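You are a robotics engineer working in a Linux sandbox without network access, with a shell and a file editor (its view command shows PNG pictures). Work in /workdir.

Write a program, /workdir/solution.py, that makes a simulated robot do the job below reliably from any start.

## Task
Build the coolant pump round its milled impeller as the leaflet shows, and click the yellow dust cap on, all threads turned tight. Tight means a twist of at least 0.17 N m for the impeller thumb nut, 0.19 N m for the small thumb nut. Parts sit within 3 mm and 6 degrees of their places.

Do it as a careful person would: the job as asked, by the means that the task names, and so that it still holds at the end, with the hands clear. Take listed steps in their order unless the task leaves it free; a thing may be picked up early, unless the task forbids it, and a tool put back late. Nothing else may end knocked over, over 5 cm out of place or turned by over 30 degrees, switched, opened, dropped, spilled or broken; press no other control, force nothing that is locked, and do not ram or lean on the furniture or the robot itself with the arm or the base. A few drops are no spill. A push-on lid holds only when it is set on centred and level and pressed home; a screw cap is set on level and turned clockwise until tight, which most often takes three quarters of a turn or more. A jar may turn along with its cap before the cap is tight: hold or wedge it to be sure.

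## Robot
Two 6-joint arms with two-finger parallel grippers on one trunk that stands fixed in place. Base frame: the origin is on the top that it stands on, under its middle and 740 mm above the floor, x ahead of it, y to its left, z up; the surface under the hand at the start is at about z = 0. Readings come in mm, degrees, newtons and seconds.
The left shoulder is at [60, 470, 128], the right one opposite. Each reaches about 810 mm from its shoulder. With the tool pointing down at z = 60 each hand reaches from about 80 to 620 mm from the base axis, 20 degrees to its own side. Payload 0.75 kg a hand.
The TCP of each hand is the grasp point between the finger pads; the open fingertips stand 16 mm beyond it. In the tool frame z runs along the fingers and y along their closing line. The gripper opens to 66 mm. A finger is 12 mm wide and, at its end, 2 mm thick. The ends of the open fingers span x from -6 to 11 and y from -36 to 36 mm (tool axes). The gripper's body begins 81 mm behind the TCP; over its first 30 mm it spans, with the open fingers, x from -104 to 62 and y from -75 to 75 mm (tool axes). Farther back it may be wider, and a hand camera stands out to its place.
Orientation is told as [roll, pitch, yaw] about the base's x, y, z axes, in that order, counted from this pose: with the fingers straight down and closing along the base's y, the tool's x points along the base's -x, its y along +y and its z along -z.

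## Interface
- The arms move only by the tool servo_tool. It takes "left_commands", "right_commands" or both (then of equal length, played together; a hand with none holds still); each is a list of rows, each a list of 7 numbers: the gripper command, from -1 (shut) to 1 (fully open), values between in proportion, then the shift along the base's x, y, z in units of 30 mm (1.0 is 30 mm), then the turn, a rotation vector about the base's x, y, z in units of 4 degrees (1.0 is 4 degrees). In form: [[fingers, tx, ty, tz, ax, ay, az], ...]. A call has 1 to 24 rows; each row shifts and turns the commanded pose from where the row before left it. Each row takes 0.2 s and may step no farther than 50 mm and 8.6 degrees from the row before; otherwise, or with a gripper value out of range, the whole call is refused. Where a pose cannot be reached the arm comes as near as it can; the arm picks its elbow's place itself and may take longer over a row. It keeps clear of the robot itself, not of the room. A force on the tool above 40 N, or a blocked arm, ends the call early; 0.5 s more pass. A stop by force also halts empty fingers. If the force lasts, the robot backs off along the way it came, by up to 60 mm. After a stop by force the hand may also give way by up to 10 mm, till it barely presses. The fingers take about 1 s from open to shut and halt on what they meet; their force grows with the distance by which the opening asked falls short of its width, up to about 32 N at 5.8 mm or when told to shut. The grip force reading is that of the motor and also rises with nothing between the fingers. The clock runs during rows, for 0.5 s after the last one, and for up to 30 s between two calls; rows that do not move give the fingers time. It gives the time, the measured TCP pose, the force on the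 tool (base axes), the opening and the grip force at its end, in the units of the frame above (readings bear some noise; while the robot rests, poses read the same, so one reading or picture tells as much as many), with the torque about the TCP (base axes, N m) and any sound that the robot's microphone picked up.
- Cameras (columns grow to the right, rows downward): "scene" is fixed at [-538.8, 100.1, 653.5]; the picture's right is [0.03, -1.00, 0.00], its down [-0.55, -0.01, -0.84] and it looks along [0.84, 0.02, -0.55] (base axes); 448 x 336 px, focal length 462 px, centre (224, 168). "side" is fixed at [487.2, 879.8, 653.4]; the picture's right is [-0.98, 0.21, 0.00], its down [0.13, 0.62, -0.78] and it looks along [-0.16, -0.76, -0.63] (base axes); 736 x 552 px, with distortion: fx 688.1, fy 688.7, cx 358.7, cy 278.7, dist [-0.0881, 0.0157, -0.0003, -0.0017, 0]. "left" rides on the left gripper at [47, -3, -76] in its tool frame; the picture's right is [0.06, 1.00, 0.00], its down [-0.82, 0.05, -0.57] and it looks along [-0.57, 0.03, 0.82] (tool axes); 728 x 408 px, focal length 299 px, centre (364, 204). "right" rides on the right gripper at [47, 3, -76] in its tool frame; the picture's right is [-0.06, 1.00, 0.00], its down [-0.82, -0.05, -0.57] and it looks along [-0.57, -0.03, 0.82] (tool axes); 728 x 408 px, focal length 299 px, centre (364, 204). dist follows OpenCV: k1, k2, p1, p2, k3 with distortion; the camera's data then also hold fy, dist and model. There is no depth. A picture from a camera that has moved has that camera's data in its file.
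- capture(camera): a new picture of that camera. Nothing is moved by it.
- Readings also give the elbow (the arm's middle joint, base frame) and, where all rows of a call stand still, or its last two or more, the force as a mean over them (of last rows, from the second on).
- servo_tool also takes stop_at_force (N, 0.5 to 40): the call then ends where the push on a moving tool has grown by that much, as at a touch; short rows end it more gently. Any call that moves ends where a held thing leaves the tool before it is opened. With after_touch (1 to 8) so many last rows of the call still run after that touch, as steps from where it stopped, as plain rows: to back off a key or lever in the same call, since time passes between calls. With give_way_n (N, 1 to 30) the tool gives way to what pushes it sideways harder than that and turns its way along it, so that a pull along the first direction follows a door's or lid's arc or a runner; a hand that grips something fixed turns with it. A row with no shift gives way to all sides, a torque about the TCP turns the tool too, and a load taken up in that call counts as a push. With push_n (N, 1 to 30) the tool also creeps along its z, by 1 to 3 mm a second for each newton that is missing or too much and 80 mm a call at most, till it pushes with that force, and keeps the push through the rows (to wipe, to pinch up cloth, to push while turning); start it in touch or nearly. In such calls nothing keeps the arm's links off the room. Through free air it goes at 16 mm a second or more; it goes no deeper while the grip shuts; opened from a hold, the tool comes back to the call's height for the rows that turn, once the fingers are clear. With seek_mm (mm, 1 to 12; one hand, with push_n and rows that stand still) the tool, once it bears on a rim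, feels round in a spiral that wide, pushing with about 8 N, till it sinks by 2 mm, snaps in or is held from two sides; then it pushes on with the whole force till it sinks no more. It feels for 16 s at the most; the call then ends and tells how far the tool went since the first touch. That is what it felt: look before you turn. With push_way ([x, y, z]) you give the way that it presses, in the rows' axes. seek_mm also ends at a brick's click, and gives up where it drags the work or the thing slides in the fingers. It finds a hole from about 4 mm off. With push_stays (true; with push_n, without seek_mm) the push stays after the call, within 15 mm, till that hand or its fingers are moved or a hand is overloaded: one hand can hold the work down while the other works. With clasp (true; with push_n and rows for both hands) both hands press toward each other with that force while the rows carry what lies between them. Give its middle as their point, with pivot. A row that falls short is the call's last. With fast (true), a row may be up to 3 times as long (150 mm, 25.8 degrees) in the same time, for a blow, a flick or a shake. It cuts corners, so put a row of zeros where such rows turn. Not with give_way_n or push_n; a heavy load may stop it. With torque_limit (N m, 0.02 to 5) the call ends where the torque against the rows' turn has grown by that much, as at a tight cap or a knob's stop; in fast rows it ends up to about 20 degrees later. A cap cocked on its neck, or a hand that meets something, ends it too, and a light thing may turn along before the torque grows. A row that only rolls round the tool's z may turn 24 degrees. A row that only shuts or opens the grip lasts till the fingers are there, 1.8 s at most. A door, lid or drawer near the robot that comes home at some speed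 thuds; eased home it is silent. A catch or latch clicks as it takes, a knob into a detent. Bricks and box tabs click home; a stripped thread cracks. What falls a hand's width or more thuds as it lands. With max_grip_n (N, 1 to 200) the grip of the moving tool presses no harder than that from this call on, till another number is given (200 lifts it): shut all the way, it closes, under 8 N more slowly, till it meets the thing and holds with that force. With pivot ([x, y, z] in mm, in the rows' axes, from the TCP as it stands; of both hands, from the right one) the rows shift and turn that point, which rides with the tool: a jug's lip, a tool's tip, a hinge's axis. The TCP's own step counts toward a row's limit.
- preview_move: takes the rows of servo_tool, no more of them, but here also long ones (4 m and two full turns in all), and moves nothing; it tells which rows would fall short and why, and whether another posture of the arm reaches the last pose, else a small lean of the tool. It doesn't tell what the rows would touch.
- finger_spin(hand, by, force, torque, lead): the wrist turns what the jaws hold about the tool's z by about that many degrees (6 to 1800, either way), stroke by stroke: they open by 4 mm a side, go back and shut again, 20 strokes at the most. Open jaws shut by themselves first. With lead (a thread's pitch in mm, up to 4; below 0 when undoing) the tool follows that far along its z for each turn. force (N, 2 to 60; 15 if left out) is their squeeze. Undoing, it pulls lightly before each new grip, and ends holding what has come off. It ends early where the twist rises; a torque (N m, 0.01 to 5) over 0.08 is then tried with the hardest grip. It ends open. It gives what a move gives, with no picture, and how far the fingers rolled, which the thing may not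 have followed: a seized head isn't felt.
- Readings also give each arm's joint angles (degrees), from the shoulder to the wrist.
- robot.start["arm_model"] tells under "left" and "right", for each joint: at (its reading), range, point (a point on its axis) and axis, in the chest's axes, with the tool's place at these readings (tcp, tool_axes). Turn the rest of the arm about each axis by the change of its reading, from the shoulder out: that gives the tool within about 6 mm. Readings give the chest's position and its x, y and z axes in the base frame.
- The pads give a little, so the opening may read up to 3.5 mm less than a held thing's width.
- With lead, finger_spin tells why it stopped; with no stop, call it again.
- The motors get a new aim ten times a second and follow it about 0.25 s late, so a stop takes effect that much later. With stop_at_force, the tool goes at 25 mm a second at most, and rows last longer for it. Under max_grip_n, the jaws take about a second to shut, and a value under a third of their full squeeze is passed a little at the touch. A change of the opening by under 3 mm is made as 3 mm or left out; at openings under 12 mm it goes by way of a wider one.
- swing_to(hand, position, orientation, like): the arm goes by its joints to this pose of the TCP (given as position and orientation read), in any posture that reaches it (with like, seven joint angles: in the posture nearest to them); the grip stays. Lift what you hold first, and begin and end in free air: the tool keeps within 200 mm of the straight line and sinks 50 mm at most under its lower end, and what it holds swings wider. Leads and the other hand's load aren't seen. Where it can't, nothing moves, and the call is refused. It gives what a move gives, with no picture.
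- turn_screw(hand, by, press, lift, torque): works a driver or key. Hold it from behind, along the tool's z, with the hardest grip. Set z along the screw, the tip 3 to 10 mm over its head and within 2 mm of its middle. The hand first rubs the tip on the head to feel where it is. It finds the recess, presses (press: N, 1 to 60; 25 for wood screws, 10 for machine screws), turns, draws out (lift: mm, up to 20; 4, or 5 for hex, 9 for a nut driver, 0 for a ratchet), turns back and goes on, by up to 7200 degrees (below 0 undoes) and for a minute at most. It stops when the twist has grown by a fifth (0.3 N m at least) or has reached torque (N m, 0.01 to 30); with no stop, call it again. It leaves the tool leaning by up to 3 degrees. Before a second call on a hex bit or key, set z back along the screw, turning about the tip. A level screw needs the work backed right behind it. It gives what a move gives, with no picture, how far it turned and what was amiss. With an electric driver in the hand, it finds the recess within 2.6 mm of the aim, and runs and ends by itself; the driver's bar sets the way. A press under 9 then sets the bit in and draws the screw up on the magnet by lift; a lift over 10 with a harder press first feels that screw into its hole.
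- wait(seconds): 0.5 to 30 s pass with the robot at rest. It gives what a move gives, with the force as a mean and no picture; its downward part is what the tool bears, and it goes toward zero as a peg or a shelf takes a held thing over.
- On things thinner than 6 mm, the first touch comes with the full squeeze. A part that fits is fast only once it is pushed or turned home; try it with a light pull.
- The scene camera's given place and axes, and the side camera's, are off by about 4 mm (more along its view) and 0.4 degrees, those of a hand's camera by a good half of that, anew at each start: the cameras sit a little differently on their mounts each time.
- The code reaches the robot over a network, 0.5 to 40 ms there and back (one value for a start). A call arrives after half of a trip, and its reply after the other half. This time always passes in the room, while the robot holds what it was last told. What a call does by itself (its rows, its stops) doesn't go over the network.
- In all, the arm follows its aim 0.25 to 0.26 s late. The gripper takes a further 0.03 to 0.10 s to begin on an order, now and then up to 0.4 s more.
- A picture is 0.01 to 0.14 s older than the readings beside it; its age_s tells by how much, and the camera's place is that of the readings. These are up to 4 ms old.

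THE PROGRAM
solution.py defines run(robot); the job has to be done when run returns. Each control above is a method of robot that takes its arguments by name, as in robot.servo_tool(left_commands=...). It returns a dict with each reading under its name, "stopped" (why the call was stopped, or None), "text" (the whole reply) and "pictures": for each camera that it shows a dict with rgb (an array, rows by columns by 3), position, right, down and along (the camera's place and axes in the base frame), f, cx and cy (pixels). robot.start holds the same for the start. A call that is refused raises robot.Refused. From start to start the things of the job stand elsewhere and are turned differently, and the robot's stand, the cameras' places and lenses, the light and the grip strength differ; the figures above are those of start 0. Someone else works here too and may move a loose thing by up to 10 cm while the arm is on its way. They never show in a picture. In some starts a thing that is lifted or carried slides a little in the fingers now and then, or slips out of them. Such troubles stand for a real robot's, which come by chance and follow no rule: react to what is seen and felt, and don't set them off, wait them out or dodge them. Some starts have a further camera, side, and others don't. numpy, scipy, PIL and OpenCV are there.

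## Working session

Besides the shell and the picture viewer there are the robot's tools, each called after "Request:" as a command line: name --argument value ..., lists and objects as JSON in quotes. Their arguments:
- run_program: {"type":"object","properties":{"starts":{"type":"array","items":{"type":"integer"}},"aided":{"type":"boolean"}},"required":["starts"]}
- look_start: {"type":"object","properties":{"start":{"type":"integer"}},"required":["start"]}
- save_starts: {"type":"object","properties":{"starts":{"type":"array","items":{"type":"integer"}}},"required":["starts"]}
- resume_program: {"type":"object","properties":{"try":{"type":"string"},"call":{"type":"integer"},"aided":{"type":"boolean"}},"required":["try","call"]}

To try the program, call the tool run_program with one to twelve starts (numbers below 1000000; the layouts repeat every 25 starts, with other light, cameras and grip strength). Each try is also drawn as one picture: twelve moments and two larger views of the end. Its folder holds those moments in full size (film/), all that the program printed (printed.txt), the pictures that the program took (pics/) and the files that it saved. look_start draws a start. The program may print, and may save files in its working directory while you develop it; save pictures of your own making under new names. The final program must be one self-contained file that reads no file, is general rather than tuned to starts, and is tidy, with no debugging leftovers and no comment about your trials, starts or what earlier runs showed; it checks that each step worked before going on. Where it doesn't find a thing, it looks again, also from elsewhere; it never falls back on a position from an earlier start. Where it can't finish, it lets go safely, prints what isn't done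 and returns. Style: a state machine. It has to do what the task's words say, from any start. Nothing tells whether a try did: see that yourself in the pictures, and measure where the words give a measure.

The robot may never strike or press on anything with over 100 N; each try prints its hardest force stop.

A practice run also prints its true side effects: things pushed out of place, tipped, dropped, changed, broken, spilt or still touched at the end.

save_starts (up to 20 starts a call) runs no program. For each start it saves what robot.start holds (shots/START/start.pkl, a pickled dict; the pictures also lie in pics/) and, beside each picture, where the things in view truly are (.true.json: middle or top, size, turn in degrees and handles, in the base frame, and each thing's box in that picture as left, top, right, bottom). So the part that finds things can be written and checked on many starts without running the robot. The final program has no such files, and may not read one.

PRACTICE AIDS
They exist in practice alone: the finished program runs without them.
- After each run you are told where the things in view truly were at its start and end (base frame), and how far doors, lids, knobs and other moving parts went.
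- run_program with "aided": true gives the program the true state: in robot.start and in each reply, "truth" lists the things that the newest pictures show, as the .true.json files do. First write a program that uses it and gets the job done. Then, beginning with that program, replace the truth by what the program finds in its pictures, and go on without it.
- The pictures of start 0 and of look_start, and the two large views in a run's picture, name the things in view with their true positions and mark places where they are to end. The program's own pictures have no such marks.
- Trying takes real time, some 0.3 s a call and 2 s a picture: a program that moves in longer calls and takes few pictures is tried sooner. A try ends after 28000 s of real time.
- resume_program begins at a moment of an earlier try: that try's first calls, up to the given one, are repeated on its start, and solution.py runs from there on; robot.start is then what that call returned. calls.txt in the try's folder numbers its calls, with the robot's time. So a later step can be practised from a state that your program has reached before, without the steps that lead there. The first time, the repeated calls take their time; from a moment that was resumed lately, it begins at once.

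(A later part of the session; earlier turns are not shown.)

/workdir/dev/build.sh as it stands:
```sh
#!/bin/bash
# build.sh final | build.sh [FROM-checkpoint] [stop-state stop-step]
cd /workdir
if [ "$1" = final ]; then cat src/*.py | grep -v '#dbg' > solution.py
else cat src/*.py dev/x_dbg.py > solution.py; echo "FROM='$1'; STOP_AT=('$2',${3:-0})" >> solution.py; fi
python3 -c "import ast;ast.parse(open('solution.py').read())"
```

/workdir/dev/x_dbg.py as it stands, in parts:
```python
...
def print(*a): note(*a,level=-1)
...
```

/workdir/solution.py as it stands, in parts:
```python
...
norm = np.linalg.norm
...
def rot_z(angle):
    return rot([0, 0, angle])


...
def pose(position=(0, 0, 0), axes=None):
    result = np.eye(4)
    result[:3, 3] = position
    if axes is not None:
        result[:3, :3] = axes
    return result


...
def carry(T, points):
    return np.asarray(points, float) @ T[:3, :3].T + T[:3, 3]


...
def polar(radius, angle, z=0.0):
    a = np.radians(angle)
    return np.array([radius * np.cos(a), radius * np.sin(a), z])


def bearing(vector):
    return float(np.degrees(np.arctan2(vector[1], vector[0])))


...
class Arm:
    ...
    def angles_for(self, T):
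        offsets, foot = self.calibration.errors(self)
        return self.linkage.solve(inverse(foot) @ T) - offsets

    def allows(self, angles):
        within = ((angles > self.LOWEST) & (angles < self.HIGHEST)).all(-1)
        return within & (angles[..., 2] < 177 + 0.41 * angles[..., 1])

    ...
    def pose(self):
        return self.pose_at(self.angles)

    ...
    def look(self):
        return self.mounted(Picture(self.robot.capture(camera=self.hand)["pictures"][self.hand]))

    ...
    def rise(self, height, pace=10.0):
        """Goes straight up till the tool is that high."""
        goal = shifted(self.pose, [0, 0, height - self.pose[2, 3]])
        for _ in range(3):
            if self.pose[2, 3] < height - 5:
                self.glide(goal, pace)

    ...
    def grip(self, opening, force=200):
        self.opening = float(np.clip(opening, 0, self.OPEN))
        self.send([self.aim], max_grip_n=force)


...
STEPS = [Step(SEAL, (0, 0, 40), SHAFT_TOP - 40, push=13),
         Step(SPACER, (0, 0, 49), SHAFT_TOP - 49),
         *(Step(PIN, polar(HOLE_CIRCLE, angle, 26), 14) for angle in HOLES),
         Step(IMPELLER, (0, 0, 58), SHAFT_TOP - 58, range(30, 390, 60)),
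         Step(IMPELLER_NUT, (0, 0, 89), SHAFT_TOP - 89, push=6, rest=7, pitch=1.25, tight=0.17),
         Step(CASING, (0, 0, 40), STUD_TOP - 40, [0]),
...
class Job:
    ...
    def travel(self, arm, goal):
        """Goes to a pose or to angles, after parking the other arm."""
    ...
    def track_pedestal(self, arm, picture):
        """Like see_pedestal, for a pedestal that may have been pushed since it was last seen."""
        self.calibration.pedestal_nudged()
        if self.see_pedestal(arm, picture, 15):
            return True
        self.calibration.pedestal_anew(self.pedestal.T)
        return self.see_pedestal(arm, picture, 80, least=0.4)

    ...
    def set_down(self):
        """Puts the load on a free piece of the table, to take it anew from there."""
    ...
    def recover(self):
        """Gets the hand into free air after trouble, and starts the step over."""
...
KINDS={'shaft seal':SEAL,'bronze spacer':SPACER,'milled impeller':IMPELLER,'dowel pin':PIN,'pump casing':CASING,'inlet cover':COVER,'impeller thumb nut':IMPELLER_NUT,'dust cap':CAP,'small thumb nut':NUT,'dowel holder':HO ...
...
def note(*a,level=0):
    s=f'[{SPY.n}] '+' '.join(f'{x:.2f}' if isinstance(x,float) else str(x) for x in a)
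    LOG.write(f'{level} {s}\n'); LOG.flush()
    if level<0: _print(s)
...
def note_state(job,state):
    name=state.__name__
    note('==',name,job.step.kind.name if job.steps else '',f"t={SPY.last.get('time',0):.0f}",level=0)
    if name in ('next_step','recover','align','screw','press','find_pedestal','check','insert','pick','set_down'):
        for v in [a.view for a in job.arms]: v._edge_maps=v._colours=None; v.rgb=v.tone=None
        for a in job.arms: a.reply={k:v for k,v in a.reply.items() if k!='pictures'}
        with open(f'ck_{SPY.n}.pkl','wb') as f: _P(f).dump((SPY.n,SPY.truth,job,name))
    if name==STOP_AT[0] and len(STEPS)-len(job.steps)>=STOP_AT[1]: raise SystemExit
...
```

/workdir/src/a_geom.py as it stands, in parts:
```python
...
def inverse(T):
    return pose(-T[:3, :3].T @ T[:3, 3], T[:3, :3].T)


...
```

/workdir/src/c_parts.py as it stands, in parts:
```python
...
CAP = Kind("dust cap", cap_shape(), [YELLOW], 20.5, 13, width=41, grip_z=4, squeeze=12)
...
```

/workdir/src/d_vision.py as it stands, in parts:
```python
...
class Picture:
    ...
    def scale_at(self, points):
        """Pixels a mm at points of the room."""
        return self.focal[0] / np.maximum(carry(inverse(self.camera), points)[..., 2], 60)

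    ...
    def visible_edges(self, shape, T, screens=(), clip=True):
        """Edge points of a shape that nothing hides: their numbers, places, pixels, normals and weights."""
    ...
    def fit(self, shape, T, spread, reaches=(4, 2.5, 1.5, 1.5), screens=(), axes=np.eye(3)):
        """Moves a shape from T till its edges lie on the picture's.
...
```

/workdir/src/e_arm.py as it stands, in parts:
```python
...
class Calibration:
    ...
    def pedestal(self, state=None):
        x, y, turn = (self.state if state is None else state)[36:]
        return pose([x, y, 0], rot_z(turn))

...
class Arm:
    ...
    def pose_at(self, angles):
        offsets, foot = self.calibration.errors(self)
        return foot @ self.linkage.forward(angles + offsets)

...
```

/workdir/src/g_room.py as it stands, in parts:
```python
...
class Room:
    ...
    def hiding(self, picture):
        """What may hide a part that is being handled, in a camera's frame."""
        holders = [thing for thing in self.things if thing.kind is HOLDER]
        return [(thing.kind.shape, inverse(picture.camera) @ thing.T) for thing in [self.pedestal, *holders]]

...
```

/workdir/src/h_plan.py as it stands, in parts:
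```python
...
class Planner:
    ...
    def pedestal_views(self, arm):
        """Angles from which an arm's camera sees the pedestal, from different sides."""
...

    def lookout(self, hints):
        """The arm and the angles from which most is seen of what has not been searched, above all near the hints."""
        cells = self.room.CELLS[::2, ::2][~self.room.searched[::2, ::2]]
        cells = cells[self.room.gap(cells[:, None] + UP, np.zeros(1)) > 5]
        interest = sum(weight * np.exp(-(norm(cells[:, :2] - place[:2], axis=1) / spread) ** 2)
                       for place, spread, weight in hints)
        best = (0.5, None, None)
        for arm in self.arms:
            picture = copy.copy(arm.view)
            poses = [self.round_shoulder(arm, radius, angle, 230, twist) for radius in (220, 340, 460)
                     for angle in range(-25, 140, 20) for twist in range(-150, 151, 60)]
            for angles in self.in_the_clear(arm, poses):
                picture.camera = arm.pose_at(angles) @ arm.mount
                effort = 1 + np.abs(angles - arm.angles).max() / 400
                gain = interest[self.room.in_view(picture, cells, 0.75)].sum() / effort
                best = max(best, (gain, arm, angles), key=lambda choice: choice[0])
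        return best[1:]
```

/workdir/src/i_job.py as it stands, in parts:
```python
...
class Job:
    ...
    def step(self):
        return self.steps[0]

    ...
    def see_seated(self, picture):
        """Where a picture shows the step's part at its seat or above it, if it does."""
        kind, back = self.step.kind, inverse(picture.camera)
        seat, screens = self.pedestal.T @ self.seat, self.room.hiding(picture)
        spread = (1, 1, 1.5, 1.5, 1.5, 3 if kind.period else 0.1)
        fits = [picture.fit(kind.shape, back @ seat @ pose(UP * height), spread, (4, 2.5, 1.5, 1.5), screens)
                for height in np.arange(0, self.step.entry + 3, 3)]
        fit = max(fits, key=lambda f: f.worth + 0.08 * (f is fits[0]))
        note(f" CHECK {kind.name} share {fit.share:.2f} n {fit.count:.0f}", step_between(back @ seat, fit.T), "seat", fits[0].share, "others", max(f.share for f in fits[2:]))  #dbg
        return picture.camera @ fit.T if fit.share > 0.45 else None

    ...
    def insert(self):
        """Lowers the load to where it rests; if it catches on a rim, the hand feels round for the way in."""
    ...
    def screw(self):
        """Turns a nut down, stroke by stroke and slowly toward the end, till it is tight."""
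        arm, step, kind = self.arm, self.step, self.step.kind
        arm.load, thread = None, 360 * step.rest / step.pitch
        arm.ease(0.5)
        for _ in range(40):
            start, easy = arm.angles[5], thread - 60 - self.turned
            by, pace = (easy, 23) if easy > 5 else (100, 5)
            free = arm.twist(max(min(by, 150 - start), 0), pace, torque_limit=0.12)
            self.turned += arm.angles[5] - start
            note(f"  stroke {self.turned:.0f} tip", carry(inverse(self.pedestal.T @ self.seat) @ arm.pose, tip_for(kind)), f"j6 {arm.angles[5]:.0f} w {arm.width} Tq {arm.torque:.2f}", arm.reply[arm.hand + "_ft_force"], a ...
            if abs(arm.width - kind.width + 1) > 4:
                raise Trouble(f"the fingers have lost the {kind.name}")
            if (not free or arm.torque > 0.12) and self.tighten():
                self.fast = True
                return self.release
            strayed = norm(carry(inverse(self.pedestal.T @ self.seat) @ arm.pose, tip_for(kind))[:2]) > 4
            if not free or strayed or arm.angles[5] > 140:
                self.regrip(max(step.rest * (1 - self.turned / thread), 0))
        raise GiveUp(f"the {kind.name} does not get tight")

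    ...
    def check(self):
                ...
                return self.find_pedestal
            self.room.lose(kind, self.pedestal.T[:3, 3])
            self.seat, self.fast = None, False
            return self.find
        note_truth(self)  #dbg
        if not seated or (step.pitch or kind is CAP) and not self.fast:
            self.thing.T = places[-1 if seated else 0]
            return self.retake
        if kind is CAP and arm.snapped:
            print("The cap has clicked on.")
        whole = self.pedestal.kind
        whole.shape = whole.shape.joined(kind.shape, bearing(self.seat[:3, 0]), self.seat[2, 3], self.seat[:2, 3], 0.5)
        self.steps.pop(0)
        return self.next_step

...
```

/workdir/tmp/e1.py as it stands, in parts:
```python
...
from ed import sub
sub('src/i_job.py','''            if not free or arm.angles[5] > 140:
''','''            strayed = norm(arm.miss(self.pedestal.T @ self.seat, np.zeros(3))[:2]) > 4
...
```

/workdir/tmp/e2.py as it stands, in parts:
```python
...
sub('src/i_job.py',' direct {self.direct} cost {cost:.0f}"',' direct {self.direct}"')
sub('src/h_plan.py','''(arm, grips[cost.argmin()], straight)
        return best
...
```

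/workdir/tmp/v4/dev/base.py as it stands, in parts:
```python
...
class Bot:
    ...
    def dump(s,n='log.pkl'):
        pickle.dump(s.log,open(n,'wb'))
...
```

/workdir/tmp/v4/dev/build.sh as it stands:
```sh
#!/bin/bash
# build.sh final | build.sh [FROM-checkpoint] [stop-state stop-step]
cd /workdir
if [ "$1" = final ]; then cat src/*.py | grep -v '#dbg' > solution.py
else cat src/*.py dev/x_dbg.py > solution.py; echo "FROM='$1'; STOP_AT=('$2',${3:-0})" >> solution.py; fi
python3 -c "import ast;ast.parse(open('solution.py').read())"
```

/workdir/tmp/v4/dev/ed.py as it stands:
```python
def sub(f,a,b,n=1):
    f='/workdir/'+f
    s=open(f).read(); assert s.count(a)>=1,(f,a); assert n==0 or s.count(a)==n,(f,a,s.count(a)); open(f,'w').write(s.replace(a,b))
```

View /workdir/tmp/o.png

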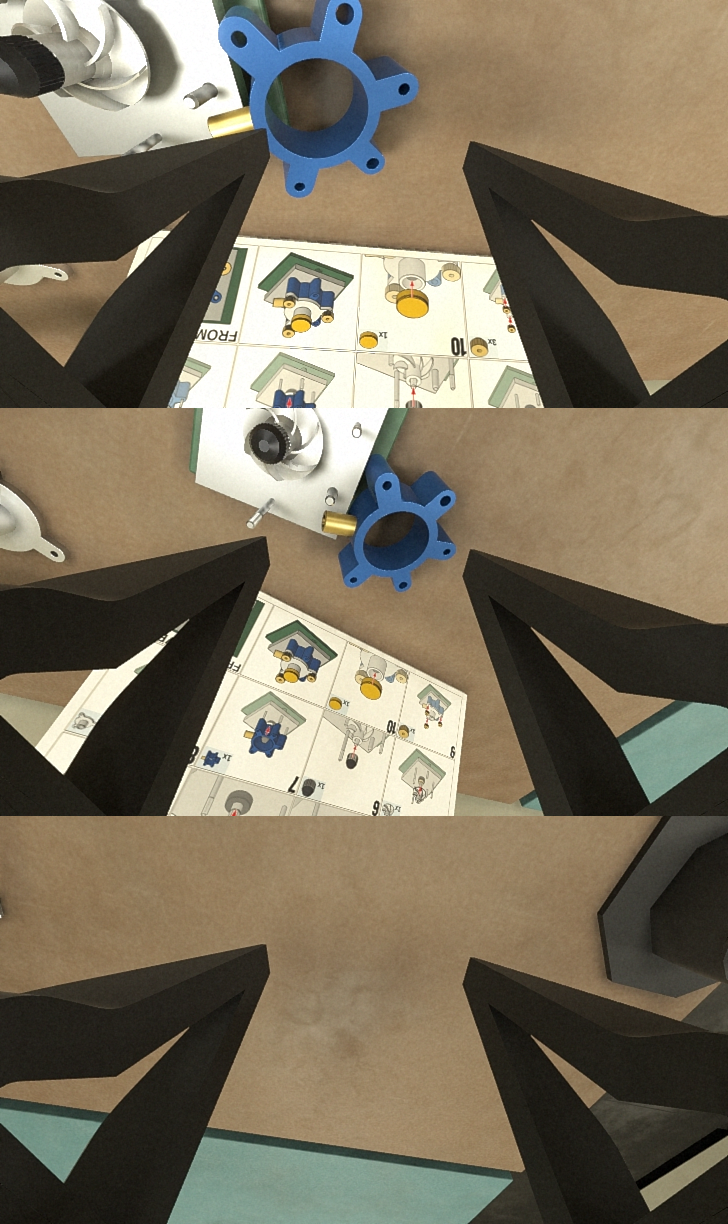

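```bash
cd /workdir && python3 - <<'E'
import sys; sys.path.insert(0,'dev')
from ed import sub
sub('src/h_plan.py','''    def lookout(self, hints):''','''    def seat_views(self, kind, T):
        """Arms and their angles for looking at a part at pose T on the pedestal, the best view first."""
        views = []
        for arm in self.arms:
            picture = copy.copy(arm.view)
            for angles in self.pedestal_views(arm):
                picture.camera = arm.pose_at(angles) @ arm.mount
                edges = picture.visible_edges(kind.shape, inverse(picture.camera) @ T, self.room.hiding(picture))[4]
                views.append((-edges.sum() * picture.scale_at(T[:3, 3]), arm, angles))
        return [view[1:] for view in sorted(views, key=cost_of)]

    def lookout(self, hints):''')
sub('src/i_job.py','''        arm, step, kind = self.arm, self.step, self.step.kind
        tracked, seated, places = False, False, []
        for angles in [None, *self.planner.pedestal_views(arm)[:3]]:
''','''        step, kind = self.step, self.step.kind
        tracked, seated, places = False, False, []
        for arm, angles in [(self.arm, None), *self.planner.seat_views(kind, self.pedestal.T @ self.seat)[:4]]:
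''')
sub('src/i_job.py','''        if kind is CAP and arm.snapped:''','''        if kind is CAP and self.arm.snapped:''')
sub('src/i_job.py','''if fit.share > 0.45 else None''','''if fit.share > 0.45 and fit.count > 15 else None''')
E
grep -h "CHECK" runs/04[2-9]*/log.txt runs/05*/log.txt | sed 's/.*CHECK //; s/ share [0-9.]* n / /; s/ \[.*//' | awk '{s=$NF; $NF=""; a[$0]=a[$0] " " s} END{for(k in a) print k, a[k]}' | python3 -c "
import sys,numpy as np,re
for l in sys.stdin:
    n=re.split(r' \d',l)[0]; v=np.sort([float(x) for x in l[len(n):].split()]); print(n,len(v),v[:10],np.median(v))"; cat src/a_geom.py src/b_shape.py; cat tmp/x_slip.py
```

```text
impeller thumb nut   60 [11. 37. 37. 38. 38. 39. 39. 39. 39. 39.] 39.0
impeller   58 [51. 54. 56. 56. 61. 62. 62. 64. 64. 64.] 65.0
small thumb nut   166 [54. 54. 54. 54. 54. 54. 54. 54. 54. 54.] 54.0
casing   57 [71. 78. 78. 86. 87. 89. 90. 90. 92. 96.] 110.0
shaft seal   63 [21. 26. 27. 27. 27. 27. 28. 28. 28. 28.] 34.0
dust cap   55 [41. 42. 43. 45. 47. 47. 48. 48. 48. 48.] 50.0
inlet cover   55 [71. 72. 74. 74. 74. 75. 76. 77. 77. 78.] 84.0
bronze spacer   59 [24. 25. 28. 30. 31. 31. 32. 32. 32. 32.] 32.0
dowel pin   122 [ 0.  0.  0. 12. 16. 16. 16. 16. 17. 17.] 24.0
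"""Builds the coolant pump with two soft arms, guided by the hand cameras.

Lengths are in mm, angles in degrees, poses are 4 x 4 matrices.
"""
import contextlib
import copy
import itertools
from collections import Counter

import cv2
import numpy as np
from scipy.linalg import block_diag
from scipy.spatial.transform import Rotation

# ------------------------------------------------------------------ geometry

DOWN = np.diag([-1.0, 1.0, -1.0])      # tool axes at roll = pitch = yaw = 0
UP = np.array([0.0, 0.0, 1.0])
norm = np.linalg.norm


def rot(vector):
    return cv2.Rodrigues(np.radians(np.asarray(vector, float)))[0]


def rot_z(angle):
    return rot([0, 0, angle])


def rotvec(matrix):
    return Rotation.from_matrix(matrix).as_rotvec(degrees=True)


def pose(position=(0, 0, 0), axes=None):
    result = np.eye(4)
    result[:3, 3] = position
    if axes is not None:
        result[:3, :3] = axes
    return result


def inverse(T):
    return pose(-T[:3, :3].T @ T[:3, 3], T[:3, :3].T)


def carry(T, points):
    return np.asarray(points, float) @ T[:3, :3].T + T[:3, 3]


def nudge(T, step):
    """T moved by a shift and a turn that are given in its own axes."""
    return T @ pose(step[:3], rot(step[3:6]))


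def step_between(A, B):
    D = inverse(A) @ B
    return np.r_[D[:3, 3], rotvec(D[:3, :3])]


def shifted(T, shift):
    return pose(T[:3, 3] + np.asarray(shift, float), T[:3, :3])


def polar(radius, angle, z=0.0):
    a = np.radians(angle)
    return np.array([radius * np.cos(a), radius * np.sin(a), z])


def bearing(vector):
    return float(np.degrees(np.arctan2(vector[1], vector[0])))


def tilt_of(T):
    return float(np.degrees(np.arccos(np.clip(T[2, 2], -1, 1))))


def righting(axis):
    """The least turn that makes an axis point straight up."""
    normal = np.cross(axis, UP)
    return rot(normal / max(norm(normal), 1e-9) * np.degrees(np.arctan2(norm(normal), axis[2])))


def level(T):
    return pose(T[:3, 3], righting(T[:3, 2]) @ T[:3, :3])


# -------------------------------------------------------------------- shapes

class Shape:
    """The edges that a part shows, and the solids that hide them. z is up, z = 0 its foot."""

    def __init__(self):
        self.points = np.zeros((0, 3))
        self.tangents = np.zeros((0, 3))
        self.weights = np.zeros(0)
        self.walls = np.zeros((0, 6))       # x, y, z, radius, side, weight of a round wall's outline
        self.cylinders = []                 # x, y, outer radius, bore radius, foot, top
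        self.boxes = []                     # x, y, turn, half length, half width, foot, top

    def _edge(self, points, tangents, weight):
        self.points = np.vstack([self.points, points])
        self.tangents = np.vstack([self.tangents, tangents])
        self.weights = np.r_[self.weights, np.full(len(points), weight)]

    def line(self, a, b, count, weight=1.0):
        a, b = np.array(a, float), np.array(b, float)
        along = (np.arange(count)[:, None] + 0.5) / count
        self._edge(a + (b - a) * along, np.tile((b - a) / norm(b - a), (count, 1)), weight)

    def outline(self, corners, count, weight=1.0):
        for a, b in zip(corners, corners[1:] + corners[:1]):
            self.line(a, b, count, weight)

    def circle(self, centre, radius, z, count, weight=1.0, arc=(0, 360)):
        a = np.radians(arc[0] + (arc[1] - arc[0]) * (np.arange(count) + 0.5) / count)
        ring = np.c_[np.cos(a), np.sin(a), 0 * a]
        self._edge([centre[0], centre[1], z] + radius * ring, np.cross(UP, ring), weight)

    def wall(self, centre, radius, foot, top, count, weight=1.0, bore=0.0):
        heights = foot + (top - foot) * (np.arange(count) + 0.5) / max(count, 1)
        rows = [[centre[0], centre[1], z, radius, side, weight] for z in heights for side in (-1, 1)]
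        self.walls = np.vstack([self.walls, *rows])
        self.cylinders.append((centre[0], centre[1], radius, bore, foot, top))

    def box(self, centre, turn, half_length, half_width, foot, top):
        self.boxes.append((centre[0], centre[1], turn, half_length, half_width, foot, top))

    def joined(self, other, turn=0.0, lift=0.0, at=(0, 0), weight=1.0):
        """This shape with another one standing on it."""
        T = pose([at[0], at[1], lift], rot_z(turn))
        both = Shape()
        both.points = np.vstack([self.points, carry(T, other.points)])
        both.tangents = np.vstack([self.tangents, other.tangents @ T[:3, :3].T])
        both.weights = np.r_[self.weights, other.weights * weight]
        walls = np.c_[carry(T, other.walls[:, :3]), other.walls[:, 3:] * [1, 1, weight]]
        both.walls = np.vstack([self.walls, walls])
        both.cylinders = self.cylinders + [(*carry(T, [x, y, 0])[:2], r, bore, z0 + lift, z1 + lift)
                                           for x, y, r, bore, z0, z1 in other.cylinders]
        both.boxes = self.boxes + [(*carry(T, [x, y, 0])[:2], a + turn, hx, hy, z0 + lift, z1 + lift)
                                   for x, y, a, hx, hy, z0, z1 in other.boxes]
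        return both

    def edges(self, eye):
        """Points, tangents and weights of all edges, with the outlines as seen from eye."""
        centre, radius, side = self.walls[:, :3], self.walls[:, 3], self.walls[:, 4]
        offset = eye[:2] - centre[:, :2]
        distance = np.maximum(norm(offset, axis=1), 1e-6)
        a = np.arctan2(offset[:, 1], offset[:, 0]) + side * np.arccos(np.minimum(radius / distance, 1))
        rim = centre + radius[:, None] * np.c_[np.cos(a), np.sin(a), 0 * a]
        return (np.vstack([self.points, rim]), np.vstack([self.tangents, np.tile(UP, (len(rim), 1))]),
                np.r_[self.weights, self.walls[:, 5] * (distance > 1.5 * radius)])

    def hides(self, points, eye, margin=-0.25):
        """Which points lie behind a solid, grown by margin, as seen from eye."""
        ray = eye - points
        ray[np.abs(ray) < 1e-9] = 1e-9
        hidden = np.zeros(len(points), bool)

        def span(start, slope, low, high):
            a, b = (low - margin - start) / slope, (high + margin - start) / slope
            return np.maximum(np.minimum(a, b), 0), np.minimum(np.maximum(a, b), 1)

        flat = ray[:, :2]
        for x, y, radius, bore, foot, top in self.cylinders:
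            t0, t1 = span(points[:, 2], ray[:, 2], foot, top)
            start = points[:, :2] - (x, y)
            nearest = np.clip(-(start * flat).sum(1) / (flat * flat).sum(1), t0, t1)
            r0, r1, least = (norm(start + flat * t[:, None], axis=1) for t in (t0, t1, nearest))
            hidden |= (t1 > t0) & (least < radius + margin) & (np.maximum(r0, r1) > bore - margin)
        for x, y, turn, half_length, half_width, foot, top in self.boxes:
            axes = rot_z(turn)
            start, slope = (points - (x, y, 0)) @ axes, ray @ axes + 1e-12
            spans = [span(start[:, i], slope[:, i], low, high) for i, (low, high) in
                     enumerate([(-half_length, half_length), (-half_width, half_width), (foot, top)])]
            hidden |= np.min([s[1] for s in spans], 0) > np.max([s[0] for s in spans], 0)
        return hidden

    def gap(self, points):
        """How far each point lies from the nearest solid."""
        x, y, z = np.moveaxis(points, -1, 0)
        least = np.full(x.shape, 1e4)

        def outside(*beyond):
            return np.sqrt(sum(np.maximum(d, 0) ** 2 for d in beyond)) + np.minimum(np.max(beyond, 0), 0)

        for cx, cy, radius, bore, foot, top in self.cylinders:
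            r = np.hypot(x - cx, y - cy)
            across = np.maximum(r - radius, bore - r) if bore else r - radius
            least = np.minimum(least, outside(across, np.maximum(foot - z, z - top)))
        for cx, cy, turn, half_length, half_width, foot, top in self.boxes:
            c, s, _ = polar(1, turn)
            u, v = c * (x - cx) + s * (y - cy), c * (y - cy) - s * (x - cx)
            least = np.minimum(least, outside(abs(u) - half_length, abs(v) - half_width, np.maximum(foot - z, z - top)))
        return least


class Tipped:
    """A shape that lies at a pose."""

    def __init__(self, shape, T):
        self.shape, self.T, self.back = shape, T, inverse(T)

    def edges(self, eye):
        points, tangents, weights = self.shape.edges(carry(self.back, eye))
        return carry(self.T, points), tangents @ self.back[:3, :3], weights

    def hides(self, points, eye, margin=-0.25):
        return self.shape.hides(carry(self.back, points), carry(self.back, eye), margin)

    def gap(self, points):
        return self.shape.gap(carry(self.back, points))



_send=Arm.send; _travel=Job.travel; DROP=dict(at=None,done=set(),rng=None)
def _t(job,arm,goal):
    if DROP['rng'] is None:
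        DROP['rng']=np.random.default_rng(int(sum(SPY.start['left_joint angles'])*100)%100000); DROP['steps']=set(DROP['rng'].choice(12,NDROP,replace=False).tolist()); note('DROP plan',DROP['steps'])
    i=len(STEPS)-len(job.steps)
    if arm.load and i in DROP['steps']:
        DROP['steps'].discard(i); DROP['at']=(arm,int(DROP['rng'].integers(1,12)))
    try: return _travel(job,arm,goal)
    finally: DROP['at']=None
def _s(arm,aims,*a,**k):
    if DROP['at'] and DROP['at'][0] is arm and len(aims)>1:
        n=min(DROP['at'][1],len(aims)-1); DROP['at']=None; aims=list(aims)[:n+2]
        rows=arm.rows([arm.aim,*aims])
        for r in rows[n-1:]: r[0]=min((arm.width+12)/33-1,1)
        arm.take_readings(arm.robot.servo_tool(**{arm.hand+'_commands':rows})); arm.aim=aims[-1]
        kind=arm.load.kind; load,arm.load=arm.load,None; note('DROP',kind.name,'row',n,arm.pose[:3,3])
        arm.grip(0); arm.load=load; arm.robot.wait(seconds=1)
        arm.robot.capture(camera='side'); arm.robot.capture(camera='scene')
        note('FELL',[(t['centre'],t['tilt']) for t in SPY.truth or [] if KINDS.get(t['name']) is kind])
        arm.check_load(); return False
    return _send(arm,aims,*a,**k)
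Job.travel=_t; Arm.send=_s; NDROP=4
```

```bash
cd /workdir && cat > tmp/x_heap.py <<'E'
def experiment(job):
    state=job.set_up
    while state.__name__!='carry_on':
        note_state(job,state); state=state()
    rng=np.random.default_rng(int(sum(SPY.start['left_joint angles'])*100)%100000)
    big=[STEPS[i] for i in (6,7,4)]; small=[STEPS[i] for i in (0,1,5,8,11)]
    steps=[big[i] for i in rng.choice(3,2,replace=False)]+[small[i] for i in rng.choice(5,2,replace=False)]
    base=rng.uniform(0,360); OUT=[]
    for k,step in enumerate(steps):
        job.steps=[step]; state=job.next_step
        try:
            while not (job.arm and job.arm.load):
                note_state(job,state); state=state()
            arm=job.arm; ped=job.pedestal.T[:3,3]
            for t in range(30):
                d=rng.uniform(75,115) if step in big else rng.uniform(35,85)
                P=arm.pose@arm.held; way=base+(0,180,90,270)[k]+rng.uniform(-25,25)*(1+t/8)
                goal=ped+polar(d,way,rng.uniform(125,150))
                turn=bearing(goal-arm.linkage.shoulder)-bearing(P[:3,3]-arm.linkage.shoulder)
                T=pose(goal,rot_z(turn)@P[:3,:3])@inverse(arm.held); a=arm.angles_for(T)
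                if arm.allows(a) and a[2]>45: break
            else:
                job.set_down(); continue
            job.travel(arm,T); kind=arm.load.kind; arm.load=None; arm.grip(66); job.robot.wait(seconds=1.5); arm.rise(arm.pose[2,3]+30)
            ns=[]
            left=job.arms[0]
            for angles in job.planner.pedestal_views(left)[:4]:
                job.travel(left,angles); p=left.look(); ok=job.track_pedestal(left,p); ns.append((SPY.n,ok,job.pedestal.T,left.pose@left.mount))
                if len(ns)==1: tr={}
                for t in SPY.truth:
                    if KINDS.get(t['name']) is kind and norm(np.array(t['centre'][:2])-goal[:2])<150: tr[tuple(t['centre'])]=t
            note('FELL',kind.name,round(d),[(carry(inverse(job.pedestal.T),t['centre']).round(),t['tilt'],t['foot_top_z']) for t in tr.values()],level=-1)
            OUT.append((kind.name,goal,ns,list(tr.values()))); pickle.dump(OUT,open('drops.pkl','wb'))
        except (Trouble,GiveUp) as e:
            note('EXP',e,level=-1); job.recover()
E
dev/build.sh && cat tmp/x_heap.py >> solution.py
```

```text
(no output)
```

Request:
run_program --starts '[45001,45003,45006,45009,45012,45014,45016,45020]' --aided true

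```text
start 45001: the program ran to its end; ended at 191 s after 178 calls; force stops 0; side effects: none; picture: runs/052_start45001/film.png
truly, at the start (base frame, mm): shaft seal middle [285.0, 310.0, 5.0], turned 135.0 degrees; bronze spacer middle [364.0, 406.0, 5.0], turned -119.0 degrees; milled impeller middle [409.0, 349.0, 16.0], turned 99.0 degrees; dowel pin middle [153.0, -97.0, 24.0], turned -110.0 degrees; dowel pin middle [136.0, -144.0, 24.0], turned -110.0 degrees; pump casing middle [559.0, 285.0, 20.0], turned 41.0 degrees; inlet cover middle [77.0, 216.0, 19.0], turned -1.0 degrees; impeller thumb nut middle [355.0, 502.0, 11.0], turned -47.0 degrees; dust cap middle [26.0, -174.0, 7.0], turned -151.0 degrees; small thumb nut middle [105.0, 38.0, 8.0], turned 61.0 degrees; small thumb nut middle [357.0, 16.0, 8.0], turned -138.0 degrees; small thumb nut middle [229.0, -24.0, 8.0], turned 58.0 degrees; pump pedestal middle [276.0, 120.0, 51.0], turned -135.0 degrees; leaflet middle [497.0, -170.0, 133.0], turned -137.0 degrees
truly, at the end (base frame, mm): shaft seal middle [285.0, 310.0, 5.0], turned 135.0 degrees; bronze spacer middle [330.0, 173.0, 17.0], turned -156.0 degrees; milled impeller middle [144.0, 212.0, 17.0], turned 62.0 degrees; dowel pin middle [153.0, -97.0, 24.0], turned -110.0 degrees; dowel pin middle [136.0, -144.0, 24.0], turned -110.0 degrees; pump casing middle [384.0, 56.0, 40.0], turned 5.0 degrees; inlet cover middle [77.0, 216.0, 19.0], turned 0.0 degrees; impeller thumb nut middle [355.0, 502.0, 11.0], turned -47.0 degrees; dust cap middle [273.0, 53.0, 47.0], turned -122.0 degrees; small thumb nut middle [105.0, 38.0, 8.0], turned 61.0 degrees; small thumb nut middle [356.0, 17.0, 8.0], turned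 -133.0 degrees; small thumb nut middle [229.0, -24.0, 8.0], turned 58.0 degrees; pump pedestal middle [276.0, 120.0, 51.0], turned -135.0 degrees; dowel holder middle [145.0, -121.0, 10.0], turned -110.0 degrees; leaflet middle [497.0, -170.0, 133.0], turned -137.0 degrees
[70] FELL casing 109 [(array([-31., 122.,  40.]), 20, [-8.0, 87.0])]
[108] FELL impeller 87 [(array([  30., -158.,   17.]), 124, [-18.0, 53.0])]
[143] FELL bronze spacer 73 [(array([-75.,   1.,  17.]), 0, [12.0, 21.0])]
[178] FELL dust cap 69 [(array([50., 46., 47.]), 0, [40.0, 53.0])]
calls 178 cpu 19

start 45003: the program ran to its end; ended at 214 s after 198 calls; force stops 0; side effects: none; picture: runs/052_start45003/film.png
truly, at the start (base frame, mm): shaft seal middle [318.0, 396.0, 5.0], turned -146.0 degrees; bronze spacer middle [399.0, 24.0, 5.0], turned 161.0 degrees; milled impeller middle [530.0, 250.0, 16.0], turned 62.0 degrees; dowel pin middle [158.0, -93.0, 24.0], turned -121.0 degrees; dowel pin middle [133.0, -136.0, 24.0], turned -121.0 degrees; pump casing middle [425.0, 174.0, 20.0], turned -139.0 degrees; inlet cover middle [221.0, -250.0, 19.0], turned 48.0 degrees; impeller thumb nut middle [387.0, 313.0, 11.0], turned 127.0 degrees; dust cap middle [-44.0, -158.0, 7.0], turned 61.0 degrees; small thumb nut middle [23.0, -218.0, 8.0], turned -119.0 degrees; small thumb nut middle [157.0, 93.0, 8.0], turned 14.0 degrees; small thumb nut middle [166.0, -343.0, 8.0], turned -122.0 degrees; pump pedestal middle [276.0, 49.0, 51.0], turned -135.0 degrees; leaflet middle [556.0, -76.0, 133.0], turned -145.0 degrees; dowel holder middle [145.0, -115.0, 10.0], turned -121.0 degrees
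truly, at the end (base frame, mm): shaft seal middle [288.0, 0.0, 45.0], turned 158.0 degrees; bronze spacer middle [399.0, 24.0, 5.0], turned 161.0 degrees; milled impeller middle [530.0, 250.0, 16.0], turned 62.0 degrees; dowel pin middle [158.0, -93.0, 24.0], turned -121.0 degrees; dowel pin middle [133.0, -136.0, 24.0], turned -121.0 degrees; pump casing middle [366.0, 117.0, 40.0], turned -139.0 degrees; inlet cover middle [89.0, -21.0, 20.0], turned -168.0 degrees; impeller thumb nut middle [387.0, 313.0, 11.0], turned 127.0 degrees; dust cap middle [248.0, 83.0, 47.0], turned 24.0 degrees; small thumb nut middle [23.0, -218.0, 8.0], turned -119.0 degrees; small thumb nut middle [157.0, 93.0, 8.0], turned 14.0 degrees; small thumb nut middle [166.0, -343.0, 8.0], turned -122.0 degrees; pump pedestal middle [276.0, 49.0, 51.0], turned -135.0 degrees; dowel holder middle [145.0, -115.0, 10.0], turned -121.0 degrees; leaflet middle [556.0, -76.0, 133.0], turned -145.0 degrees
[70] FELL inlet cover 87 [(array([183., -84.,  20.]), 124, [-52.0, 92.0])]
[121] FELL casing 96 [(array([-110.,   15.,   40.]), 23, [-1.0, 81.0])]
[157] FELL shaft seal 51 [(array([28., 42., 45.]), 0, [40.0, 49.0])]
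[198] FELL dust cap 44 [(array([ -3., -45.,  47.]), 0, [40.0, 53.0])]
calls 198 cpu 24

start 45006: the program ran to its end; ended at 200 s after 185 calls; force stops 0; side effects: none; picture: runs/052_start45006/film.png
truly, at the start (base frame, mm): shaft seal middle [415.0, 177.0, 5.0], turned -171.0 degrees; bronze spacer middle [217.0, 213.0, 5.0], turned 95.0 degrees; milled impeller middle [537.0, 288.0, 16.0], turned -122.0 degrees; dowel pin middle [7.0, -110.0, 24.0], turned -113.0 degrees; dowel pin middle [-13.0, -156.0, 24.0], turned -113.0 degrees; pump casing middle [388.0, 387.0, 20.0], turned 165.0 degrees; inlet cover middle [204.0, -184.0, 19.0], turned -54.0 degrees; impeller thumb nut middle [107.0, 248.0, 11.0], turned -141.0 degrees; dust cap middle [-37.0, -356.0, 7.0], turned -172.0 degrees; small thumb nut middle [42.0, -279.0, 8.0], turned -110.0 degrees; small thumb nut middle [206.0, 144.0, 8.0], turned 19.0 degrees; small thumb nut middle [321.0, 168.0, 8.0], turned -108.0 degrees; leaflet middle [535.0, -145.0, 133.0], turned -128.0 degrees
truly, at the end (base frame, mm): shaft seal middle [415.0, 177.0, 5.0], turned -171.0 degrees; bronze spacer middle [217.0, 213.0, 5.0], turned 95.0 degrees; milled impeller middle [140.0, -44.0, 16.0], turned 178.0 degrees; dowel pin middle [7.0, -110.0, 24.0], turned -113.0 degrees; dowel pin middle [-13.0, -156.0, 24.0], turned -113.0 degrees; pump casing middle [388.0, 387.0, 20.0], turned 165.0 degrees; inlet cover middle [107.0, 88.0, 20.0], turned 58.0 degrees; impeller thumb nut middle [107.0, 248.0, 11.0], turned -141.0 degrees; dust cap middle [198.0, -109.0, 7.0], turned 128.0 degrees; small thumb nut middle [42.0, -279.0, 8.0], turned -110.0 degrees; small thumb nut middle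 [418.0, 172.0, 17.0], turned -61.0 degrees; small thumb nut middle [321.0, 168.0, 8.0], turned -108.0 degrees; pump pedestal middle [240.0, 14.0, 51.0], turned -135.0 degrees; dowel holder middle [-3.0, -133.0, 10.0], turned -113.0 degrees; leaflet middle [535.0, -145.0, 133.0], turned -128.0 degrees
[70] FELL inlet cover 108 [(array([  44., -147.,   20.]), 124, [-52.0, 92.0])]
[109] FELL impeller 114 [(array([115., -32.,  16.]), 0, [0.0, 31.0])]
[150] FELL dust cap 59 [(array([121.,  56.,   7.]), 0, [0.0, 13.0])]
[185] FELL small thumb nut 80 [(array([-163.,  -50.,    8.]), 0, [0.0, 16.0])]
calls 185 cpu 21

start 45009: the program ran to its end; ended at 219 s after 196 calls; force stops 0; side effects: none; picture: runs/052_start45009/film.png
truly, at the start (base frame, mm): shaft seal middle [502.0, 466.0, 5.0], turned 77.0 degrees; bronze spacer middle [264.0, 401.0, 5.0], turned -66.0 degrees; milled impeller middle [365.0, 480.0, 16.0], turned -174.0 degrees; dowel pin middle [199.0, -75.0, 24.0], turned -126.0 degrees; dowel pin middle [169.0, -115.0, 24.0], turned -126.0 degrees; pump casing middle [415.0, 214.0, 20.0], turned 47.0 degrees; inlet cover middle [154.0, -261.0, 19.0], turned 146.0 degrees; impeller thumb nut middle [592.0, 230.0, 11.0], turned -113.0 degrees; dust cap middle [120.0, 82.0, 7.0], turned -142.0 degrees; small thumb nut middle [225.0, 242.0, 8.0], turned 62.0 degrees; small thumb nut middle [166.0, -10.0, 8.0], turned 27.0 degrees; small thumb nut middle [-131.0, -21.0, 8.0], turned -32.0 degrees; leaflet middle [471.0, -145.0, 133.0], turned -136.0 degrees; dowel holder middle [184.0, -95.0, 10.0], turned -126.0 degrees; pump pedestal middle [276.0, 120.0, 51.0], turned -135.0 degrees
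truly, at the end (base frame, mm): shaft seal middle [502.0, 466.0, 5.0], turned 77.0 degrees; bronze spacer middle [316.0, 105.0, 45.0], turned -94.0 degrees; milled impeller middle [365.0, 480.0, 16.0], turned -174.0 degrees; dowel pin middle [199.0, -75.0, 24.0], turned -126.0 degrees; dowel pin middle [169.0, -115.0, 24.0], turned -126.0 degrees; pump casing middle [317.0, 241.0, 61.0], turned -24.0 degrees; inlet cover middle [-216.0, -73.0, 19.0], turned -151.0 degrees; impeller thumb nut middle [139.0, 247.0, 11.0], turned -112.0 degrees; dust cap middle [120.0, 82.0, 7.0], turned -142.0 degrees; small thumb nut middle [225.0, 242.0, 8.0], turned 62.0 degrees; small thumb nut middle [166.0, -10.0, 8.0], turned 27.0 degrees; small thumb nut middle [-131.0, -21.0, 8.0], turned -32.0 degrees; pump pedestal middle [276.0, 120.0, 51.0], turned -135.0 degrees; dowel holder middle [184.0, -95.0, 10.0], turned -126.0 degrees; leaflet middle [471.0, -145.0, 133.0], turned -136.0 degrees
[103] FELL casing 88 [(array([-115.,  -44.,   61.]), 90, [-19.0, 142.0])]
[161] FELL bronze spacer 41 [(array([-16.,  50.,  45.]), 0, [40.0, 49.0])]
[196] FELL impeller thumb nut 77 [(array([   5., -176.,   11.]), 90, [-3.0, 25.0])]
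calls 196 cpu 35

start 45012: the program ran to its end; ended at 215 s after 195 calls; force stops 0; side effects: none; picture: runs/052_start45012/film.png
truly, at the start (base frame, mm): shaft seal middle [192.0, 142.0, 5.0], turned -43.0 degrees; bronze spacer middle [282.0, 366.0, 5.0], turned -131.0 degrees; milled impeller middle [364.0, 246.0, 16.0], turned 52.0 degrees; dowel pin middle [66.0, -93.0, 24.0], turned -99.0 degrees; dowel pin middle [57.0, -142.0, 24.0], turned -99.0 degrees; pump casing middle [445.0, 149.0, 20.0], turned -136.0 degrees; inlet cover middle [196.0, -224.0, 19.0], turned 138.0 degrees; impeller thumb nut middle [437.0, -40.0, 11.0], turned 180.0 degrees; dust cap middle [-41.0, -214.0, 7.0], turned 156.0 degrees; small thumb nut middle [301.0, -120.0, 8.0], turned -28.0 degrees; small thumb nut middle [101.0, 194.0, 8.0], turned 61.0 degrees; small thumb nut middle [238.0, -113.0, 8.0], turned -147.0 degrees; pump pedestal middle [276.0, 50.0, 51.0], turned -135.0 degrees; leaflet middle [547.0, -202.0, 133.0], turned -138.0 degrees; dowel holder middle [62.0, -117.0, 10.0], turned -99.0 degrees
truly, at the end (base frame, mm): shaft seal middle [192.0, 142.0, 5.0], turned -43.0 degrees; bronze spacer middle [282.0, 366.0, 5.0], turned -131.0 degrees; milled impeller middle [364.0, 246.0, 16.0], turned 52.0 degrees; dowel pin middle [66.0, -93.0, 24.0], turned -99.0 degrees; dowel pin middle [57.0, -142.0, 24.0], turned -99.0 degrees; pump casing middle [342.0, 127.0, 44.0], turned -162.0 degrees; inlet cover middle [217.0, -83.0, 31.0], turned 163.0 degrees; impeller thumb nut middle [197.0, 46.0, 51.0], turned -154.0 degrees; dust cap middle [353.0, -28.0, 7.0], turned -42.0 degrees; small thumb nut middle [301.0, -120.0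, 8.0], turned -28.0 degrees; small thumb nut middle [101.0, 194.0, 8.0], turned 61.0 degrees; small thumb nut middle [240.0, -113.0, 10.0], turned -147.0 degrees; pump pedestal middle [276.0, 50.0, 51.0], turned -135.0 degrees; dowel holder middle [62.0, -117.0, 10.0], turned -99.0 degrees; leaflet middle [547.0, -202.0, 133.0], turned -138.0 degrees
[70] FELL casing 93 [(array([-102.,   -6.,   44.]), 24, [-5.0, 94.0])]
[111] FELL inlet cover 110 [(array([136.,  53.,  31.]), 15, [-1.0, 63.0])]
[154] FELL impeller thumb nut 76 [(array([ 58., -52.,  51.]), 0, [40.0, 61.0])]
[195] FELL dust cap 62 [(array([  1., 111.,   7.]), 180, [0.0, 13.0])]
calls 195 cpu 26

start 45014: the program ran to its end; ended at 207 s after 187 calls; force stops 0; side effects: none; picture: runs/052_start45014/film.png
truly, at the start (base frame, mm): bronze spacer middle [107.0, 183.0, 5.0], turned 159.0 degrees; milled impeller middle [330.0, 192.0, 16.0], turned 78.0 degrees; dowel pin middle [7.0, -196.0, 24.0], turned -100.0 degrees; dowel pin middle [-2.0, -245.0, 24.0], turned -100.0 degrees; pump casing middle [436.0, 81.0, 20.0], turned -7.0 degrees; inlet cover middle [181.0, -279.0, 19.0], turned 166.0 degrees; impeller thumb nut middle [332.0, -151.0, 11.0], turned -36.0 degrees; dust cap middle [59.0, -332.0, 7.0], turned 148.0 degrees; small thumb nut middle [236.0, 247.0, 8.0], turned 94.0 degrees; small thumb nut middle [-89.0, -153.0, 8.0], turned -49.0 degrees; small thumb nut middle [-106.0, -360.0, 8.0], turned 151.0 degrees; pump pedestal middle [205.0, -21.0, 51.0], turned -135.0 degrees; leaflet middle [573.0, -198.0, 133.0], turned -135.0 degrees; dowel holder middle [2.0, -220.0, 10.0], turned -100.0 degrees
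truly, at the end (base frame, mm): shaft seal middle [84.0, 21.0, 5.0], turned 111.0 degrees; bronze spacer middle [107.0, 183.0, 5.0], turned 159.0 degrees; milled impeller middle [330.0, 192.0, 16.0], turned 78.0 degrees; dowel pin middle [7.0, -196.0, 24.0], turned -100.0 degrees; dowel pin middle [-2.0, -245.0, 24.0], turned -100.0 degrees; pump casing middle [332.0, 41.0, 26.0], turned -55.0 degrees; inlet cover middle [127.0, 49.0, 40.0], turned -162.0 degrees; impeller thumb nut middle [97.0, -128.0, 11.0], turned 22.0 degrees; dust cap middle [59.0, -332.0, 7.0], turned 148.0 degrees; small thumb nut middle [236.0, 247.0, 8.0], turned 94.0 degrees; small thumb nut middle [239.0, -6.0, 48.0], turned -83.0 degrees; small thumb nut middle [-106.0, -360.0, 8.0], turned 151.0 degrees; pump pedestal middle [205.0, -21.0, 51.0], turned -135.0 degrees; dowel holder middle [2.0, -220.0, 10.0], turned -100.0 degrees; leaflet middle [573.0, -198.0, 133.0], turned -135.0 degrees
[70] FELL inlet cover 82 [(array([   7., -108.,   40.]), 27, [-1.0, 81.0])]
[105] FELL casing 111 [(array([-133.,   42.,   26.]), 6, [-1.0, 54.0])]
[146] FELL impeller thumb nut 67 [(array([154.,  -3.,  11.]), 0, [0.0, 21.0])]
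[187] FELL small thumb nut 36 [(array([-34.,  10.,  48.]), 0, [40.0, 56.0])]
calls 187 cpu 18

start 45016: the program ran to its end; ended at 197 s after 183 calls; force stops 0; side effects: none; picture: runs/052_start45016/film.png
truly, at the start (base frame, mm): shaft seal middle [194.0, 32.0, 5.0], turned -166.0 degrees; bronze spacer middle [185.0, 268.0, 5.0], turned 89.0 degrees; milled impeller middle [82.0, 170.0, 16.0], turned 0.0 degrees; dowel pin middle [219.0, -254.0, 24.0], turned -59.0 degrees; dowel pin middle [245.0, -296.0, 24.0], turned -59.0 degrees; pump casing middle [427.0, 337.0, 20.0], turned 101.0 degrees; inlet cover middle [247.0, -102.0, 19.0], turned 75.0 degrees; impeller thumb nut middle [514.0, 439.0, 11.0], turned -42.0 degrees; dust cap middle [381.0, -266.0, 7.0], turned 5.0 degrees; small thumb nut middle [125.0, 52.0, 8.0], turned 178.0 degrees; small thumb nut middle [483.0, 166.0, 8.0], turned 108.0 degrees; small thumb nut middle [411.0, -66.0, 8.0], turned 89.0 degrees; pump pedestal middle [310.0, 80.0, 51.0], turned -90.0 degrees; dowel holder middle [232.0, -275.0, 10.0], turned -59.0 degrees; leaflet middle [691.0, 93.0, 133.0], turned -90.0 degrees
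truly, at the end (base frame, mm): shaft seal middle [194.0, 32.0, 5.0], turned -166.0 degrees; bronze spacer middle [360.0, 103.0, 45.0], turned 98.0 degrees; milled impeller middle [82.0, 170.0, 16.0], turned 0.0 degrees; dowel pin middle [219.0, -254.0, 24.0], turned -59.0 degrees; dowel pin middle [245.0, -296.0, 24.0], turned -59.0 degrees; pump casing middle [535.0, -24.0, 20.0], turned 68.0 degrees; inlet cover middle [191.0, 144.0, 19.0], turned 89.0 degrees; impeller thumb nut middle [514.0, 439.0, 11.0], turned -42.0 degrees; dust cap middle [281.0, 38.0, 84.0], turned 29.0 degrees; small thumb nut middle [125.0, 52.0, 8.0], turned 178.0 degrees; small thumb nut middle [483.0, 166.0, 8.0], turned 108.0 degrees; small thumb nut middle [411.0, -66.0, 8.0], turned 89.0 degrees; pump pedestal middle [310.0, 80.0, 51.0], turned -90.0 degrees; dowel holder middle [232.0, -275.0, 10.0], turned -59.0 degrees; leaflet middle [697.0, 95.0, 133.0], turned -89.0 degrees
[70] FELL inlet cover 106 [(array([ -61., -117.,   19.]), 0, [0.0, 38.0])]
[107] FELL casing 86 []
[148] FELL dust cap 46 [(array([ 45., -28.,  84.]), 75, [59.0, 109.0])]
[183] FELL bronze spacer 53 [(array([-19.,  51.,  45.]), 0, [40.0, 49.0])]
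calls 183 cpu 19

start 45020: the program ran to its end; ended at 216 s after 192 calls; force stops 0; side effects: none; picture: runs/052_start45020/film.png
truly, at the start (base frame, mm): shaft seal middle [345.0, 263.0, 5.0], turned -22.0 degrees; bronze spacer middle [426.0, 332.0, 5.0], turned 124.0 degrees; milled impeller middle [505.0, 384.0, 16.0], turned -128.0 degrees; dowel pin middle [55.0, -98.0, 24.0], turned -114.0 degrees; dowel pin middle [35.0, -144.0, 24.0], turned -114.0 degrees; pump casing middle [522.0, 191.0, 20.0], turned 68.0 degrees; inlet cover middle [195.0, -28.0, 19.0], turned -53.0 degrees; impeller thumb nut middle [364.0, 8.0, 11.0], turned 16.0 degrees; dust cap middle [112.0, -242.0, 7.0], turned 147.0 degrees; small thumb nut middle [279.0, 273.0, 8.0], turned -18.0 degrees; small thumb nut middle [124.0, 179.0, 8.0], turned -115.0 degrees; small thumb nut middle [155.0, -182.0, 8.0], turned -22.0 degrees; leaflet middle [434.0, -174.0, 133.0], turned -146.0 degrees; pump pedestal middle [276.0, 120.0, 51.0], turned -135.0 degrees; dowel holder middle [45.0, -121.0, 10.0], turned -114.0 degrees
truly, at the end (base frame, mm): shaft seal middle [274.0, 62.0, 45.0], turned -43.0 degrees; bronze spacer middle [426.0, 332.0, 5.0], turned 124.0 degrees; milled impeller middle [505.0, 384.0, 16.0], turned -128.0 degrees; dowel pin middle [55.0, -98.0, 24.0], turned -114.0 degrees; dowel pin middle [35.0, -144.0, 24.0], turned -114.0 degrees; pump casing middle [367.0, 178.0, 42.0], turned 50.0 degrees; inlet cover middle [176.0, 187.0, 35.0], turned -30.0 degrees; impeller thumb nut middle [364.0, 8.0, 11.0], turned 16.0 degrees; dust cap middle [131.0, 45.0, 7.0], turned -141.0 degrees; small thumb nut middle [279.0, 273.0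, 8.0], turned -18.0 degrees; small thumb nut middle [123.0, 179.0, 8.0], turned -116.0 degrees; small thumb nut middle [155.0, -182.0, 8.0], turned -22.0 degrees; pump pedestal middle [276.0, 120.0, 51.0], turned -135.0 degrees; dowel holder middle [45.0, -121.0, 10.0], turned -114.0 degrees; leaflet middle [434.0, -174.0, 133.0], turned -146.0 degrees
[70] FELL casing 78 [(array([-99.,  26.,  43.]), 26, [-3.0, 89.0])]
[105] FELL inlet cover 91 [(array([  27., -119.,   35.]), 25, [-13.0, 84.0])]
[192] FELL shaft seal 57 [(array([45., 39., 45.]), 0, [40.0, 49.0])]
calls 192 cpu 26
```

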